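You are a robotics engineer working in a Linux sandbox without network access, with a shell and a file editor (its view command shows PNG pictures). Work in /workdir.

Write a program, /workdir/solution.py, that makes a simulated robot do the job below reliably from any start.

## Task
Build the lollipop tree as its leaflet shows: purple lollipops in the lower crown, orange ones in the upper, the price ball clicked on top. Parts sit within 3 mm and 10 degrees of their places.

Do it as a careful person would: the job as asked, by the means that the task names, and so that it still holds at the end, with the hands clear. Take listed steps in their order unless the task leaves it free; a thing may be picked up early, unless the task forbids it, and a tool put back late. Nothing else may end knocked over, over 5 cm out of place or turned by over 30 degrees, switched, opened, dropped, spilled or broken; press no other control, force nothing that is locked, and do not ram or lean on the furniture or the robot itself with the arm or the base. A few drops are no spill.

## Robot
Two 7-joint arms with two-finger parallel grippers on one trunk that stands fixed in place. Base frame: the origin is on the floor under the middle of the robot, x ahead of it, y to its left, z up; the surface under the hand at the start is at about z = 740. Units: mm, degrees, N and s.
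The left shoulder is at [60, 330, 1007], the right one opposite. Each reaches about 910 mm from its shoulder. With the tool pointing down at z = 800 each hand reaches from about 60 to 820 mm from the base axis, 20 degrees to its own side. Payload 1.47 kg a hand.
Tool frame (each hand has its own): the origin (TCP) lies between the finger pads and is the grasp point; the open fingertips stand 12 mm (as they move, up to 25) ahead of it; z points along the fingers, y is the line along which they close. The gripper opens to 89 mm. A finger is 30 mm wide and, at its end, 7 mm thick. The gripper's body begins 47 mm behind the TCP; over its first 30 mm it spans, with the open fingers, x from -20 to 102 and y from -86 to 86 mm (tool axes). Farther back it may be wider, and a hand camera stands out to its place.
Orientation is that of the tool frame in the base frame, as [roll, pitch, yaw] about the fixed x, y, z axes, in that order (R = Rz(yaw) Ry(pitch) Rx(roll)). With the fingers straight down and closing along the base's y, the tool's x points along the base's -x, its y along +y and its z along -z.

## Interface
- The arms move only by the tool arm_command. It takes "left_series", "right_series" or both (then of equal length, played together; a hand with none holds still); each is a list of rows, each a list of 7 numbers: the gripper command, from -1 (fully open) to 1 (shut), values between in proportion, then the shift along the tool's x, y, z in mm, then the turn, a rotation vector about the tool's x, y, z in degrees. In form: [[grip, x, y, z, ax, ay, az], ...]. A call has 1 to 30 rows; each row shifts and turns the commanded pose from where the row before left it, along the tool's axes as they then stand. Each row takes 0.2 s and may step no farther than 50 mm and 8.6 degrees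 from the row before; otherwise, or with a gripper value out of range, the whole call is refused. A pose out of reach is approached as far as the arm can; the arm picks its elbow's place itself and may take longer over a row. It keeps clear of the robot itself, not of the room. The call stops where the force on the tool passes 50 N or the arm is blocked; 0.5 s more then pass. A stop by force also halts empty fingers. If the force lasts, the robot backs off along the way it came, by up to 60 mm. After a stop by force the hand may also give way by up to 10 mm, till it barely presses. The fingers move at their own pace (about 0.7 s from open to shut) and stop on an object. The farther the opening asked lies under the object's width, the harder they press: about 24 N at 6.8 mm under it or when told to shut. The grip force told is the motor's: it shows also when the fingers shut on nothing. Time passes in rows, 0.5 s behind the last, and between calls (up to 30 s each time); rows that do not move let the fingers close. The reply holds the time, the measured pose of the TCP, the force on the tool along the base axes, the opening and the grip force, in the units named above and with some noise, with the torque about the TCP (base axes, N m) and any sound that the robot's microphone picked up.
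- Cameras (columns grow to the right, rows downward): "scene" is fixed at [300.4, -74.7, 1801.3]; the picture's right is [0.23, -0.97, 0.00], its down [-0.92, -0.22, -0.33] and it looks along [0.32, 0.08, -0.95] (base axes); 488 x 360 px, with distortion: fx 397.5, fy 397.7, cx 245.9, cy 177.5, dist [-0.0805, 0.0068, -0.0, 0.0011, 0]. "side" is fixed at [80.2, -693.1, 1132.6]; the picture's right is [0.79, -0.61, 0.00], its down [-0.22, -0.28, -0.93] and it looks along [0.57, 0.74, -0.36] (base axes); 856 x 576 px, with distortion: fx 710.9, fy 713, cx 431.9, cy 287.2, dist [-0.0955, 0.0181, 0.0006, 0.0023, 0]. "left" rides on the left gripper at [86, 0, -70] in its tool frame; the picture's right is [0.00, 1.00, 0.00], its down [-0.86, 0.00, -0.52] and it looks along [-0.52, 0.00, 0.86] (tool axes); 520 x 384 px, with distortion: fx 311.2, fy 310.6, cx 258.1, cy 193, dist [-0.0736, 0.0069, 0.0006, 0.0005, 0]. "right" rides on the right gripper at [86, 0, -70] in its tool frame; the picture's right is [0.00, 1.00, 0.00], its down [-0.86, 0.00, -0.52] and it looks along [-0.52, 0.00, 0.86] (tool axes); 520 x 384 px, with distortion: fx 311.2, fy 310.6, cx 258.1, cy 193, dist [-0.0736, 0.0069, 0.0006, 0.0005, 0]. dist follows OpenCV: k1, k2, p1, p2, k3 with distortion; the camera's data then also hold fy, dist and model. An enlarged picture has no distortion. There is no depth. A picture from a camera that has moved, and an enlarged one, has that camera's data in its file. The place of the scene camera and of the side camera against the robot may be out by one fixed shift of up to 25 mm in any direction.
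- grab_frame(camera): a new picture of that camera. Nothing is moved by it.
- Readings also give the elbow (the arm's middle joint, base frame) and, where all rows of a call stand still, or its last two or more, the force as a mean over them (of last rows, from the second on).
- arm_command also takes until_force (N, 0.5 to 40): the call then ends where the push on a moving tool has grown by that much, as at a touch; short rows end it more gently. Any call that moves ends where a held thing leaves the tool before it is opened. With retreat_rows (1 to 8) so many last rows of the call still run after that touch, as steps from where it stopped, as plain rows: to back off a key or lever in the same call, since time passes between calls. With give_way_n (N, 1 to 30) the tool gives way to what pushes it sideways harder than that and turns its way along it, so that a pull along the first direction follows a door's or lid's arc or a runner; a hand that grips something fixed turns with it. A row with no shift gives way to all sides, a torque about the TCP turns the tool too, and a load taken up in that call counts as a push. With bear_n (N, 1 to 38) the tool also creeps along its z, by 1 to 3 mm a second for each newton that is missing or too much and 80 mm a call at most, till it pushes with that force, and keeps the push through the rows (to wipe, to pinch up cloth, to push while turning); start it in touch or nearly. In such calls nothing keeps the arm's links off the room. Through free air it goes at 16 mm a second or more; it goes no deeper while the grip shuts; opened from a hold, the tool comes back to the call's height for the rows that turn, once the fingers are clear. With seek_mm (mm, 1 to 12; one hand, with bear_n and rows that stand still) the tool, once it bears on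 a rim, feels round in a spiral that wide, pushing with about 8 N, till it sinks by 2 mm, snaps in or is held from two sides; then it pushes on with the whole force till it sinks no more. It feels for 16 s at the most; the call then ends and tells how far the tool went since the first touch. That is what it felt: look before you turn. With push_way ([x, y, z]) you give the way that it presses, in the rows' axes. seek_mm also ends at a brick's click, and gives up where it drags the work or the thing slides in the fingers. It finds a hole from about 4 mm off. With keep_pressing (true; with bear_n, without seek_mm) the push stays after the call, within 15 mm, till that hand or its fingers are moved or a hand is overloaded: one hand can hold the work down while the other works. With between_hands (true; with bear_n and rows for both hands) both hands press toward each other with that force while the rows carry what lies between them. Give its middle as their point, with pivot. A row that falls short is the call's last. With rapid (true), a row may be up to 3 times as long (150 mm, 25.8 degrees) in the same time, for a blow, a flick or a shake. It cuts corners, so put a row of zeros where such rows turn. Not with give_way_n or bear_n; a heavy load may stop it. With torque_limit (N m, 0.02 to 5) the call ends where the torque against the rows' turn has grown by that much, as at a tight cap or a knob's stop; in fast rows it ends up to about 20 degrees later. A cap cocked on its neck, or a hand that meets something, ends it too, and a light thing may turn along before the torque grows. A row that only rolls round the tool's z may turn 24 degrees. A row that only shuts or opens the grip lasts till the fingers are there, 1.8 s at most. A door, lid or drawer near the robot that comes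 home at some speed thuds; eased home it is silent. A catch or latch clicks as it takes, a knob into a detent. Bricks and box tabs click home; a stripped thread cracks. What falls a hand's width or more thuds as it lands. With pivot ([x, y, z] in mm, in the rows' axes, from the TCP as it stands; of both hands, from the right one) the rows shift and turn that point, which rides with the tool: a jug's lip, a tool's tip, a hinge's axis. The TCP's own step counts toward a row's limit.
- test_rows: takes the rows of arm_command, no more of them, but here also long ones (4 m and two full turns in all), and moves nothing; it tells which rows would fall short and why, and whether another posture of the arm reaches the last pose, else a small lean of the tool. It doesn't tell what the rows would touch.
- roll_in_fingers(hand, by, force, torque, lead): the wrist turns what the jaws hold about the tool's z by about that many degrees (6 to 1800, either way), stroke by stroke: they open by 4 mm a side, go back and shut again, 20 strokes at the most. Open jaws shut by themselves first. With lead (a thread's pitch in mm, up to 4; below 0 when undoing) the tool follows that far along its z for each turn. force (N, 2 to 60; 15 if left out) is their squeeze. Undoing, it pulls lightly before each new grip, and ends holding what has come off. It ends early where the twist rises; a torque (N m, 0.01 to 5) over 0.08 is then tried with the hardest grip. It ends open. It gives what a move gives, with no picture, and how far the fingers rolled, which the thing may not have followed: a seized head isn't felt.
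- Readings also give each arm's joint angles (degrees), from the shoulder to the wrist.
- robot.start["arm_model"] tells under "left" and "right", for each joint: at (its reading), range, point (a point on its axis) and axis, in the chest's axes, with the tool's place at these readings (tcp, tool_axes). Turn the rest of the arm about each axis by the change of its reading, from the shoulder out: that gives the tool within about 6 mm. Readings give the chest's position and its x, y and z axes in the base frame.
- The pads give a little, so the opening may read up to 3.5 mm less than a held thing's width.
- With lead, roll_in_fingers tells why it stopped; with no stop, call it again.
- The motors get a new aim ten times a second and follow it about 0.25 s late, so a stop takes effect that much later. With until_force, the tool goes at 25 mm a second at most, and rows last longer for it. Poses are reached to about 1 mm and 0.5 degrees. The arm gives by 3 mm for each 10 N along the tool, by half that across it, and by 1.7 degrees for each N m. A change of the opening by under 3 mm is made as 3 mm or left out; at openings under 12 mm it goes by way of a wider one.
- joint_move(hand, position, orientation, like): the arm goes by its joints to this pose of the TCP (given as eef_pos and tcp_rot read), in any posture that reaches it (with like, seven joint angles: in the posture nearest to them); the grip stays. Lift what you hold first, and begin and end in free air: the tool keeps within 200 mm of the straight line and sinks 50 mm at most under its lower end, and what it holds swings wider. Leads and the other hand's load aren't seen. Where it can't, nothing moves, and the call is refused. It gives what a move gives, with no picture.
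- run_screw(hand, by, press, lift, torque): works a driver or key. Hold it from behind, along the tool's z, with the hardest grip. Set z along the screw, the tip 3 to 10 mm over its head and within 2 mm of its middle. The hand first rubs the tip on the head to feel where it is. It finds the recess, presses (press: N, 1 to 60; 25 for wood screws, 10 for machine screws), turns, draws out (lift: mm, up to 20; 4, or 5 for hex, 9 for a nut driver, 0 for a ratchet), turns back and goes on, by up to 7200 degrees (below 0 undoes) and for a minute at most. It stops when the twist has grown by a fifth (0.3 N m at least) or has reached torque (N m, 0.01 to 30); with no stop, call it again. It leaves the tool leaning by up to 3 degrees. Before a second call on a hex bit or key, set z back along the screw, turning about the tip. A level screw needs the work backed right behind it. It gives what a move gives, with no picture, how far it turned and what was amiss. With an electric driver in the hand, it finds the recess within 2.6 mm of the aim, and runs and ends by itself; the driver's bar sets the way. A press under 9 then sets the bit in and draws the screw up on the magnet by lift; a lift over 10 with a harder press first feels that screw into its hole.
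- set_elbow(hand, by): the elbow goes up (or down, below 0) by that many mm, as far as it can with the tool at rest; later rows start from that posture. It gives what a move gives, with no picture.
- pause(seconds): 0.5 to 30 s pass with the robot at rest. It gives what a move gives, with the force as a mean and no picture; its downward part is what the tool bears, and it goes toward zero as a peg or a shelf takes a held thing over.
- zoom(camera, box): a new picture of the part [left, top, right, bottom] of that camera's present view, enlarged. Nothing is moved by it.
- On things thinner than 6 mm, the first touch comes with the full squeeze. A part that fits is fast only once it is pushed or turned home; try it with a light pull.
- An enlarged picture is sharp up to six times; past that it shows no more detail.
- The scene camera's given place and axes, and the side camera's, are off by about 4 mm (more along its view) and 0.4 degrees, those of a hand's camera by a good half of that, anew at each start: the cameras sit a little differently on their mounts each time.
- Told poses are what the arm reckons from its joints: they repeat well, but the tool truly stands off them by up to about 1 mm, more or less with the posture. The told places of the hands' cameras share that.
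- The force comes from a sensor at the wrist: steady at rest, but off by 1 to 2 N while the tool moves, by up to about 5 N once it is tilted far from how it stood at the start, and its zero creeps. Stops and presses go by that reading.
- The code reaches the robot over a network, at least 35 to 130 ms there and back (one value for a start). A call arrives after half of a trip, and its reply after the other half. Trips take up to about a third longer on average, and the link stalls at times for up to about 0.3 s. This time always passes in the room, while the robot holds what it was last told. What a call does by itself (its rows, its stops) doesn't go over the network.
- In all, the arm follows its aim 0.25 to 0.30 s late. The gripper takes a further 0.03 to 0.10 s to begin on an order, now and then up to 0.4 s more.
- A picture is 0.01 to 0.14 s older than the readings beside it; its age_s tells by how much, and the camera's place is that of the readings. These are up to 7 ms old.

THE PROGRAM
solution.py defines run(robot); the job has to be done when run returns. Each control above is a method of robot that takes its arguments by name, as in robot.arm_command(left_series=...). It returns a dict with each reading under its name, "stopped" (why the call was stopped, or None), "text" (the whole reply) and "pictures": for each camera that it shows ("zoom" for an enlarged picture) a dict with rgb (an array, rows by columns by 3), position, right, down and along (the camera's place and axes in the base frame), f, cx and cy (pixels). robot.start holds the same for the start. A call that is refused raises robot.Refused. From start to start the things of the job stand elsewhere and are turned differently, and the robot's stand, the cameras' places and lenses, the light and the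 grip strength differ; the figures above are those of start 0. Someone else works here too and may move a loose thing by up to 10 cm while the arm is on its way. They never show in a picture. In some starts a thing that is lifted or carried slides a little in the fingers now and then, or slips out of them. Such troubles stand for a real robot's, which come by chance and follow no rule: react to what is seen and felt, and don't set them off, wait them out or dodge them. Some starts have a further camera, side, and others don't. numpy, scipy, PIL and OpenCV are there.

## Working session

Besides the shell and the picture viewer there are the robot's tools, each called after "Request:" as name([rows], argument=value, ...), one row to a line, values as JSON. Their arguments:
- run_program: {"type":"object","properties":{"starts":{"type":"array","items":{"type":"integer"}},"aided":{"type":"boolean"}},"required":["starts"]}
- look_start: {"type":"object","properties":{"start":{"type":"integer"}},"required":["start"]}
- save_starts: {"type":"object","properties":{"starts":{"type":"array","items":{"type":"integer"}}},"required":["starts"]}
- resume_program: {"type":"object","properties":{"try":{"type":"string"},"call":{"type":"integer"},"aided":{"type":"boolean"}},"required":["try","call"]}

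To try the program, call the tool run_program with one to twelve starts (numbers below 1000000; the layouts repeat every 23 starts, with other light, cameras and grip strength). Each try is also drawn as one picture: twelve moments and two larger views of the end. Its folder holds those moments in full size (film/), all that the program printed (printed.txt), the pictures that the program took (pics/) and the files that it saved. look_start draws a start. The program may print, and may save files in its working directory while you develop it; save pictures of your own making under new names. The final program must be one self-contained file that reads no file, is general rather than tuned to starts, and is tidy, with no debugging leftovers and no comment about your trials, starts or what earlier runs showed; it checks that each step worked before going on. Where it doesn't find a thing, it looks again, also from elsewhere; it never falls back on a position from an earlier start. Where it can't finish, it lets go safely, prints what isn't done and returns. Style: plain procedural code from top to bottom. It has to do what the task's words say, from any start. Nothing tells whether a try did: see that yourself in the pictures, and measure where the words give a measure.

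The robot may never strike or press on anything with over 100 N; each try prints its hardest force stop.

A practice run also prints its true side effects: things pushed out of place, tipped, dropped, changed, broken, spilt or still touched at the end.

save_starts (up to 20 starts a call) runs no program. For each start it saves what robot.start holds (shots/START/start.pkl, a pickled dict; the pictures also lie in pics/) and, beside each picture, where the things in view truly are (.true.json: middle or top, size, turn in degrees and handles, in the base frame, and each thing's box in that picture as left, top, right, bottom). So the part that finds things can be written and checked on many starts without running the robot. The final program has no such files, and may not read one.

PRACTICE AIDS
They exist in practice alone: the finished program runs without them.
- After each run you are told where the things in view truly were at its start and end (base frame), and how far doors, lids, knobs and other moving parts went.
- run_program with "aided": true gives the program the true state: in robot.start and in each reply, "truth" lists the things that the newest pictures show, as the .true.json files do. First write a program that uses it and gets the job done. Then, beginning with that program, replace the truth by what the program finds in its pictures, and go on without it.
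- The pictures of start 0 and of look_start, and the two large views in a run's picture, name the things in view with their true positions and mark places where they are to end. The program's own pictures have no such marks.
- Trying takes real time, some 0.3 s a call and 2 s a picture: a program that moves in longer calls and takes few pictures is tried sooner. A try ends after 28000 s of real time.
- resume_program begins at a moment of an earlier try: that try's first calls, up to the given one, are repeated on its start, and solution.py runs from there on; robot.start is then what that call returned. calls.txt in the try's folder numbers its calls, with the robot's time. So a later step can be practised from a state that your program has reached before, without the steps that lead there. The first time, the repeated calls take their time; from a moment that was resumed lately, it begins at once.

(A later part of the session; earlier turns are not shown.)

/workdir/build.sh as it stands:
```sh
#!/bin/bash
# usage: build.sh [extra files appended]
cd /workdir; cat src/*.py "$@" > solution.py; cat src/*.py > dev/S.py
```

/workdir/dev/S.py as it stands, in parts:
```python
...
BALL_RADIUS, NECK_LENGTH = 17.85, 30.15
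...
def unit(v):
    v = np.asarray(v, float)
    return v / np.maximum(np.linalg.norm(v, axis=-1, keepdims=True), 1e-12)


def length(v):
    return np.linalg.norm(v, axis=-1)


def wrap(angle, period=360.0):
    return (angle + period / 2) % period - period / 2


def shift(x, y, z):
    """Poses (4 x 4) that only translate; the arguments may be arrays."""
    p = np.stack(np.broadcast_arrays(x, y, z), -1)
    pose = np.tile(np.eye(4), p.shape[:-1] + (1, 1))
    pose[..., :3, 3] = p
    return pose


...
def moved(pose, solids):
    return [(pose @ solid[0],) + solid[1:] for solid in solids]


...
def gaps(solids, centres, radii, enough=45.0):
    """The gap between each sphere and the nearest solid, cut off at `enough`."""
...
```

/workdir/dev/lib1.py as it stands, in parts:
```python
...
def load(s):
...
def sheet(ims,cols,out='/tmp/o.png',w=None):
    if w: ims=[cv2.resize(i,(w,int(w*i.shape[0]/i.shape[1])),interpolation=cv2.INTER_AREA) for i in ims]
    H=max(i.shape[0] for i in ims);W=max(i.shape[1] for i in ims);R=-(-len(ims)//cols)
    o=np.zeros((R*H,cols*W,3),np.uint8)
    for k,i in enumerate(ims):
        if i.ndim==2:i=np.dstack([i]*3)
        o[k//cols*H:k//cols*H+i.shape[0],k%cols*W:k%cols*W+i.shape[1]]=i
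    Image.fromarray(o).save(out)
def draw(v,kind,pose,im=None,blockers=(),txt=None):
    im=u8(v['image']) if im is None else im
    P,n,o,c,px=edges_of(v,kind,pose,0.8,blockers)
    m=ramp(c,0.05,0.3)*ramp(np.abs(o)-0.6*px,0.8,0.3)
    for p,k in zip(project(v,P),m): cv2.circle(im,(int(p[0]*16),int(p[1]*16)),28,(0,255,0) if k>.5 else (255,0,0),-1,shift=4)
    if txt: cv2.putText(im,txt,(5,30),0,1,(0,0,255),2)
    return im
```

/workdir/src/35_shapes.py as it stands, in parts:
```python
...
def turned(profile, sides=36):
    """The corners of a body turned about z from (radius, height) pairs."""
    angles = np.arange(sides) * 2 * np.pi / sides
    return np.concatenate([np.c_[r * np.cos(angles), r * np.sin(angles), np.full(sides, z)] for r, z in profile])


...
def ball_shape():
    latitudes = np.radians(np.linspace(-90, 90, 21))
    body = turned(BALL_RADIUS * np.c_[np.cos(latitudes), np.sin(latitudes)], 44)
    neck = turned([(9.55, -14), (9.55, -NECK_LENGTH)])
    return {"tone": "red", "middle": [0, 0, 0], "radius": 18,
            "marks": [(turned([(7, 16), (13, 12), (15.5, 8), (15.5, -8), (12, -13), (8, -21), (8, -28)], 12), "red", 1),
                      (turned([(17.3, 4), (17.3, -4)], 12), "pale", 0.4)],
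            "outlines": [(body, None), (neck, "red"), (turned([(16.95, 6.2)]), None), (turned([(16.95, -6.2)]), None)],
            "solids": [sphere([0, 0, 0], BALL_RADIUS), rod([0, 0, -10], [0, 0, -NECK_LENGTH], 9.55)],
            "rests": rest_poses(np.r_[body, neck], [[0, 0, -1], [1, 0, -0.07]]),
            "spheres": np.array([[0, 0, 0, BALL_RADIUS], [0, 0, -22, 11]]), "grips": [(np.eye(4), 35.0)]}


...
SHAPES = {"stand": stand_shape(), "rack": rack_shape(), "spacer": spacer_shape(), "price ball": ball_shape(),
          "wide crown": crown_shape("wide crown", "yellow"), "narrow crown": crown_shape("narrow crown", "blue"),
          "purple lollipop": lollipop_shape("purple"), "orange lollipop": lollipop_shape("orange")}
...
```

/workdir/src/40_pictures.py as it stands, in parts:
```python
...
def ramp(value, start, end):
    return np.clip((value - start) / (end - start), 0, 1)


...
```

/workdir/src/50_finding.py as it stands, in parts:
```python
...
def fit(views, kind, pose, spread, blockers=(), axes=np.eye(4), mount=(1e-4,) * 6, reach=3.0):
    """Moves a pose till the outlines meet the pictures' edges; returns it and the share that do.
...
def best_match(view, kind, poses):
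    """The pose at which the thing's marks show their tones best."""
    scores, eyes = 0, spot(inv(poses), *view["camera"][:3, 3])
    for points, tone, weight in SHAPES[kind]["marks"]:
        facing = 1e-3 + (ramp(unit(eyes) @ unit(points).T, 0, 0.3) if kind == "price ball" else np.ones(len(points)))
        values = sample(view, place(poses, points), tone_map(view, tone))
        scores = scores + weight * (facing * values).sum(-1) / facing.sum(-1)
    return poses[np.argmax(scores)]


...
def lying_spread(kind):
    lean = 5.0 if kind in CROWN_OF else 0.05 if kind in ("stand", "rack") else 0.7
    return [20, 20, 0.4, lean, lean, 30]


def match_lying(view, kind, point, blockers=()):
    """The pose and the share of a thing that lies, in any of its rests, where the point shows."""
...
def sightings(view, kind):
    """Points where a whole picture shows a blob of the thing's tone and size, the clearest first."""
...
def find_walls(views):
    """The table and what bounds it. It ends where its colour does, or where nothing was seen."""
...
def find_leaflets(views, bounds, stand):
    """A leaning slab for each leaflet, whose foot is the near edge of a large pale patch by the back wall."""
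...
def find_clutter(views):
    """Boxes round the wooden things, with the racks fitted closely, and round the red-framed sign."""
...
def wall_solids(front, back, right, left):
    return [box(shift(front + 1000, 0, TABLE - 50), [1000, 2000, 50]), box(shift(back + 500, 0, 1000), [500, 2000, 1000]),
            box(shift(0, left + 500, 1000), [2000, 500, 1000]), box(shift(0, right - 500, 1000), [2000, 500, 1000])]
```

View /tmp/o.png

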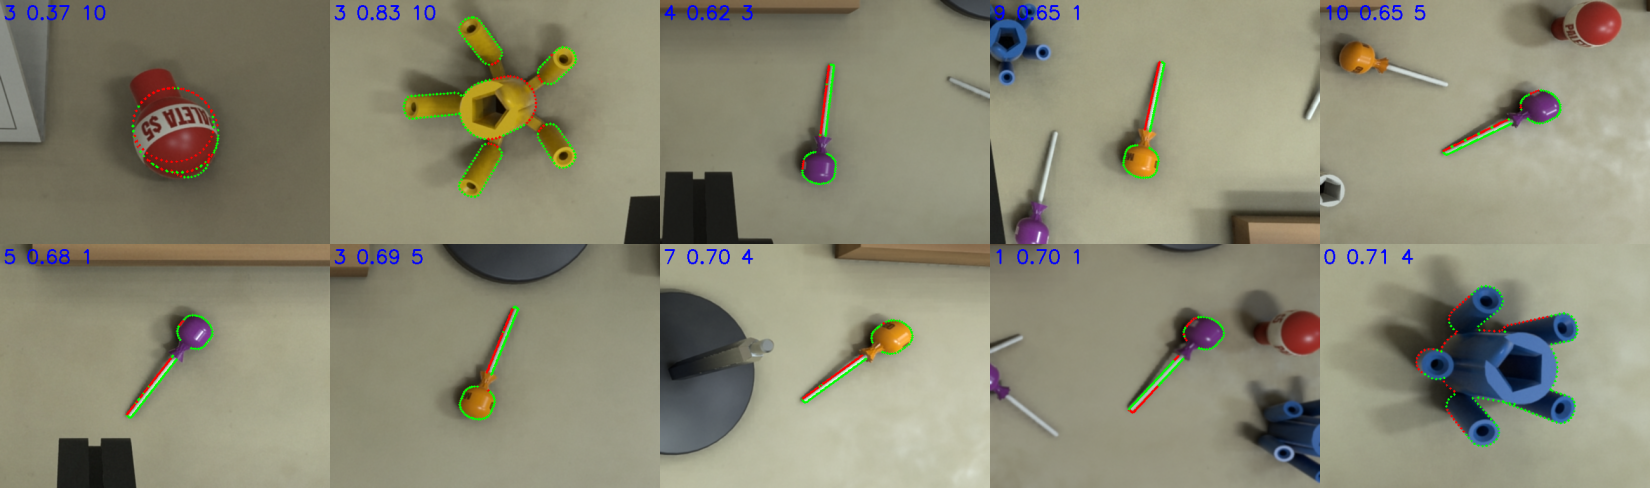

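```bash
cd /workdir && python3 - <<'E'
p='src/35_shapes.py';s=open(p).read()
s=s.replace('''(12, -13), (8, -21), (8, -28)], 12), "red", 1),
                      (turned([(17.3, 4), (17.3, -4)], 12), "pale", 0.4)],''','''(12, -13)], 12), "red", 1),
                      (turned([(17.3, 4), (17.3, -4)], 12), "pale", 0.4), (turned([(8, -21), (8, -28)], 8), "red", 0.5)],''')
open(p,'w').write(s)
p='src/50_finding.py';s=open(p).read()
s=s.replace('''        facing = 1e-3 + (ramp(unit(eyes) @ unit(points).T, 0, 0.3) if kind == "price ball" else np.ones(len(points)))
''','''        facing = np.ones(len(points))
        if kind == "price ball" and length(points).max() < BALL_RADIUS:
            facing = ramp(unit(eyes) @ unit(points).T, 0, 0.3) + 1e-3
''')
open(p,'w').write(s)
E
./build.sh dev/collect.py; cd dev; python3 t15.py | grep ball
cat > t16.py <<'E'
from lib1 import *
NAME={'stand':'stand','spacer':'spacer','price ball':'ball','wide crown':'wide','narrow crown':'narrow','purple lollipop':'lollipop','orange lollipop':'lollipop'}
good={k:[] for k in NAME};bad={k:[] for k in NAME};ims=[]
for s in range(12):
    cell,vs,truth=load(s)
    V=[v for l,v in vs if l[0]=='survey'];t0=time.time()
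    b=find_walls(V);st=shift(*truth[0]['centre'][:2],740)
    sol=wall_solids(*b)[1:]+find_leaflets(V,b,st)+find_clutter(V)
    for k in NAME:
        T=np.array([t['centre'] for t in truth if NAME[k] in t['name'] and 'rack' not in t['name']])
        so=sol+([] if k=='stand' else moved(st,SHAPES['stand']['solids']))
        for v in V:
            for p,bl in zip(*sightings(v,k)):
                d=length(T[:,:2]-p[:2]);ok=(np.abs(d-35.5)<9).any() if 'lol' in k else d.min()<20
                if bl<(.25 if k=='spacer' else .16): continue
                if p[0]<b[0]+40 or gaps(so,p[None],0)[0]<3:
                    if ok: print('  hidden',k,p)
                    continue
                q=match_lying(v,k,p,so)[1]
                (good if ok else bad)[k].append(q)
                if not ok and q>.55: print('false',s,k,p,round(bl,2),round(q,2))
    for h in('left','right'):
        W=[v for l,v in vs if l[0]=='stand' and v['hand']==h];Z=[v for l,v in vs if l[0]=='post' and v['hand']==h]
        R=[match_lying(v,'stand',st[:3,3]+[0,0,8]) for v in W]
        p=R[0][0].copy();p[:3,3]=(R[0][0][:3,3]+R[1][0][:3,3])/2
        p,q=fit(W,'stand',p,lying_spread('stand'),mount=[2,2,3,.25,.25,.05],reach=7)
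        M=inv(W[0]['told'])@W[0]['camera']
        yaw=lambda p:round(wrap(np.degrees(np.arctan2(p[1,0],p[0,0]))-truth[0]['yaw']-36,72),1)
        print(s,h[0],np.array([r[1] for r in R]),yaw(R[0][0]),yaw(R[1][0]),'|',round(q,2),p[:3,3]-st[:3,3],yaw(p),M[:3,3],Rotation.from_matrix(M[:3,:3]).as_rotvec(degrees=True)[:2])
        ims.append((q,draw(W[1],'stand',p,txt=str(s))))
for k in NAME: print(k,len(good[k]),np.percentile(good[k],[0,5,25,50]),len(bad[k]),np.percentile(bad[k]+[0],[50,75,95,100]))
ims.sort(key=lambda e:e[0]);sheet([i[1] for i in ims[:6]],3)
E
python3 t16.py | tr -s ' '
```

```text
price ball 11 q [0.52 0.55 0.96] err [2.72 4.59 5.79] t 0.21 qw [0.58 0.62 0.73] [1.22 2.34] [0.18 3.44 8.13]
false 0 price ball [ 780. -112. 770.15] 0.39 0.65
false 0 price ball [ 771. -157. 770.15] 0.31 0.79
false 0 orange lollipop [ 408. -130. 752.61] 0.38 0.87
0 l [1. 0.99] 0.3 0.3 | 0.99 [-0.54 0.16 -0.27] 0.5 [-1.9 0.73 -0.75] [-0.09 -0.01]
0 r [0.9 0.87] 0.2 -1.5 | 0.99 [-0.96 0.59 0.45] 0.7 [-0.41 0.2 2.93] [ 0.05 -0.24]
false 1 spacer [600. 539. 755.] 0.26 0.57
false 1 spacer [750. 539. 755.] 0.28 0.56
false 1 spacer [ 804. -148. 755.] 0.42 0.88
false 1 spacer [ 567. -745. 755.] 0.32 0.64
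false 1 wide crown [690. 122. 761.] 0.36 0.77
 hidden narrow crown [ 369. -115. 761.]
 hidden narrow crown [ 363. -118. 761.]
1 l [0.93 0.97] -0.2 -0.2 | 0.98 [ 0.38 -0.09 0.07] -0.1 [-0.35 1.29 -1.14] [-0.04 0.19]
1 r [0.99 0.97] -0.2 -0.6 | 0.98 [0.44 0.47 3.93] -0.3 [-0.19 -0.6 0.97] [-0.04 0.19]
false 2 stand [537. 83. 748.] 0.49 0.79
false 2 spacer [ 573. -655. 755.] 0.5 0.57
false 2 spacer [ 813. -793. 755.] 0.46 0.61
false 2 orange lollipop [723. 50. 752.61] 0.53 0.91
2 l [0.12 0.12] -17.1 -7.7 | 0.18 [ 8.21 10.44 -0. ] -35.0 [ 1.06 -0.82 -0.08] [0.01 0.03]
2 r [0.1 0.25] 3.6 -0.3 | 0.12 [-14.04 1.55 -0. ] 3.6 [0.43 0.21 0.19] [-0.02 0.01]
false 3 spacer [501. 26. 755.] 0.27 0.61
false 3 spacer [846. 344. 755.] 0.34 0.63
false 3 price ball [ 867. -112. 770.15] 0.43 0.93
false 3 orange lollipop [483. 623. 752.61] 0.47 1.0
3 l [0.92 0.82] -0.1 0.0 | 0.99 [0.36 0.7 0.11] 0.0 [-0.89 2.54 0.66] [-0.32 0.13]
3 r [0.99 1. ] -0.1 0.0 | 0.99 [ 0.86 -0.08 -0.1 ] -0.1 [ 0.99 -0.54 -0.24] [-0.08 0.02]
false 4 spacer [594. -76. 755.] 0.26 0.71
false 4 spacer [597. 104. 755.] 0.3 0.58
false 4 purple lollipop [690. 98. 752.61] 0.42 0.99
false 4 orange lollipop [456. -82. 752.61] 0.27 0.93
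4 l [1. 0.98] -0.0 0.3 | 0.99 [-0.91 0.1 -4.33] 0.0 [-1.56 0.87 -0.6 ] [-0.04 0. ]
4 r [0.98 0.98] 0.0 0.4 | 0.99 [0.65 0.17 1.68] 0.2 [1.31 1.3 1.17] [-0.2 -0.17]
false 5 spacer [ 576. -745. 755.] 0.39 0.66
false 5 spacer [714. -10. 755.] 0.3 0.7
false 5 price ball [ 687. -571. 770.15] 0.28 0.57
false 5 purple lollipop [609. 125. 752.61] 0.49 1.0
false 5 orange lollipop [702. 77. 752.61] 0.53 0.98
5 l [0.98 1. ] 0.1 -0.2 | 1.0 [0.17 0.34 3.72] 0.1 [-2.52 -0.76 0.95] [-0.05 0.3 ]
5 r [0.99 0.99] 0.3 0.1 | 0.99 [ 0.05 -0.14 -3.84] 0.2 [-0.74 2.94 -0.35] [-0.01 0.06]
false 6 stand [561. 56. 748.] 0.41 0.83
false 6 spacer [ 573. -652. 755.] 0.51 0.59
false 6 purple lollipop [750. 341. 752.61] 0.35 1.0
6 l [0.99 0.87] 0.1 -2.5 | 1.0 [-1.49 0.82 1.72] 0.2 [-0.35 -0.91 1.93] [-0.11 -0.03]
6 r [0.97 0.99] 0.4 0.3 | 0.99 [-0.13 -0.69 0.06] 0.2 [-0.28 -0.72 -1. ] [-0.26 0.03]
false 7 stand [501. 89. 748.] 0.47 0.79
false 7 price ball [ 738. -427. 770.15] 0.33 0.59
false 7 purple lollipop [660. -97. 752.61] 0.47 0.86
7 l [0.99 0.99] -0.2 -0.2 | 0.99 [ 0.54 -0.35 0.14] 0.1 [ 1.46 1.73 -0.12] [-0.19 -0.01]
7 r [1. 1.] -0.1 -0.3 | 0.99 [ 1.03 -0.68 0.28] -0.4 [0.95 2.59 0.47] [-0.21 -0. ]
false 8 stand [621. 53. 748.] 0.5 0.85
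false 8 spacer [846. 281. 755.] 0.36 0.72
false 8 spacer [ 861. -796. 755.] 0.48 0.59
false 8 price ball [ 735. -478. 770.15] 0.29 0.57
8 l [0.99 1. ] 0.0 0.1 | 0.99 [0.01 0.36 0.16] 0.2 [ 0.43 0.88 -0.23] [-0.23 0.09]
8 r [0.99 0.98] 0.0 0.0 | 0.98 [-0.98 0.43 0.12] 0.1 [-2.27 0.07 0.13] [-0.09 -0.03]
false 9 spacer [801. -43. 755.] 0.42 0.6
false 9 orange lollipop [ 609. -196. 752.61] 0.17 0.94
9 l [1. 1.] 0.4 0.4 | 0.99 [-1.46 0.01 -0.44] 0.8 [-0.05 1.14 -0.6 ] [-0.01 0.13]
9 r [1. 1.] 0.6 0.5 | 1.0 [-0.66 0.33 -4.01] 0.5 [ 0.3 0.42 -0.57] [-0.09 -0.05]
false 10 spacer [804. -70. 755.] 0.4 0.59
false 10 spacer [975. 530. 755.] 0.26 0.68
false 10 spacer [714. -52. 755.] 0.31 0.58
false 10 spacer [747. -22. 755.] 0.28 0.64
false 10 spacer [ 576. -745. 755.] 0.45 0.57
false 10 spacer [ 816. -664. 755.] 0.37 0.67
false 10 spacer [ 813. -247. 755.] 0.34 0.61
false 10 spacer [726. -10. 755.] 0.31 0.67
false 10 spacer [711. -55. 755.] 0.3 0.58
false 10 spacer [ 957. -670. 755.] 0.29 0.61
10 l [1. 1.] 0.2 0.3 | 0.99 [ 0.06 -0.6 -4.31] 0.1 [-1.1 -1.64 -0.51] [0.15 0.11]
10 r [1. 1.] 0.4 0.2 | 0.99 [0.04 1.13 0.24] 0.0 [0.27 1.37 0.55] [-0.21 0.17]
false 11 spacer [870. 533. 755.] 0.25 0.55
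false 11 spacer [981. 533. 755.] 0.25 0.57
false 11 spacer [ 804. -109. 755.] 0.43 0.6
11 l [1. 0.99] 0.2 0.1 | 0.99 [ 0.36 0.72 -0.48] 0.2 [-0.11 -0.43 -1.12] [ 0.02 -0.05]
11 r [0.97 0.99] 0.5 -0.1 | 0.99 [ 0.23 -0.13 0.59] 0.4 [-1.41 1.83 0.9 ] [-0.05 0.13]
stand 36 [0.72 0.76 0.81 0.84] 7 [0.57 0.8 0.84 0.85]
spacer 19 [0.63 0.66 0.73 0.77] 189 [0.38 0.49 0.64 0.88]
price ball 19 [0.54 0.58 0.65 0.72] 20 [0.44 0.57 0.79 0.93]
wide crown 20 [0.62 0.72 0.79 0.81] 2 [0.21 0.49 0.71 0.77]
narrow crown 25 [0.72 0.75 0.8 0.83] 0 [0. 0. 0. 0.]
purple lollipop 109 [0.23 0.77 0.92 0.96] 4 [0.99 1. 1. 1. ]
orange lollipop 121 [0.63 0.86 0.93 0.96] 6 [0.93 0.96 0.99 1. ]
```

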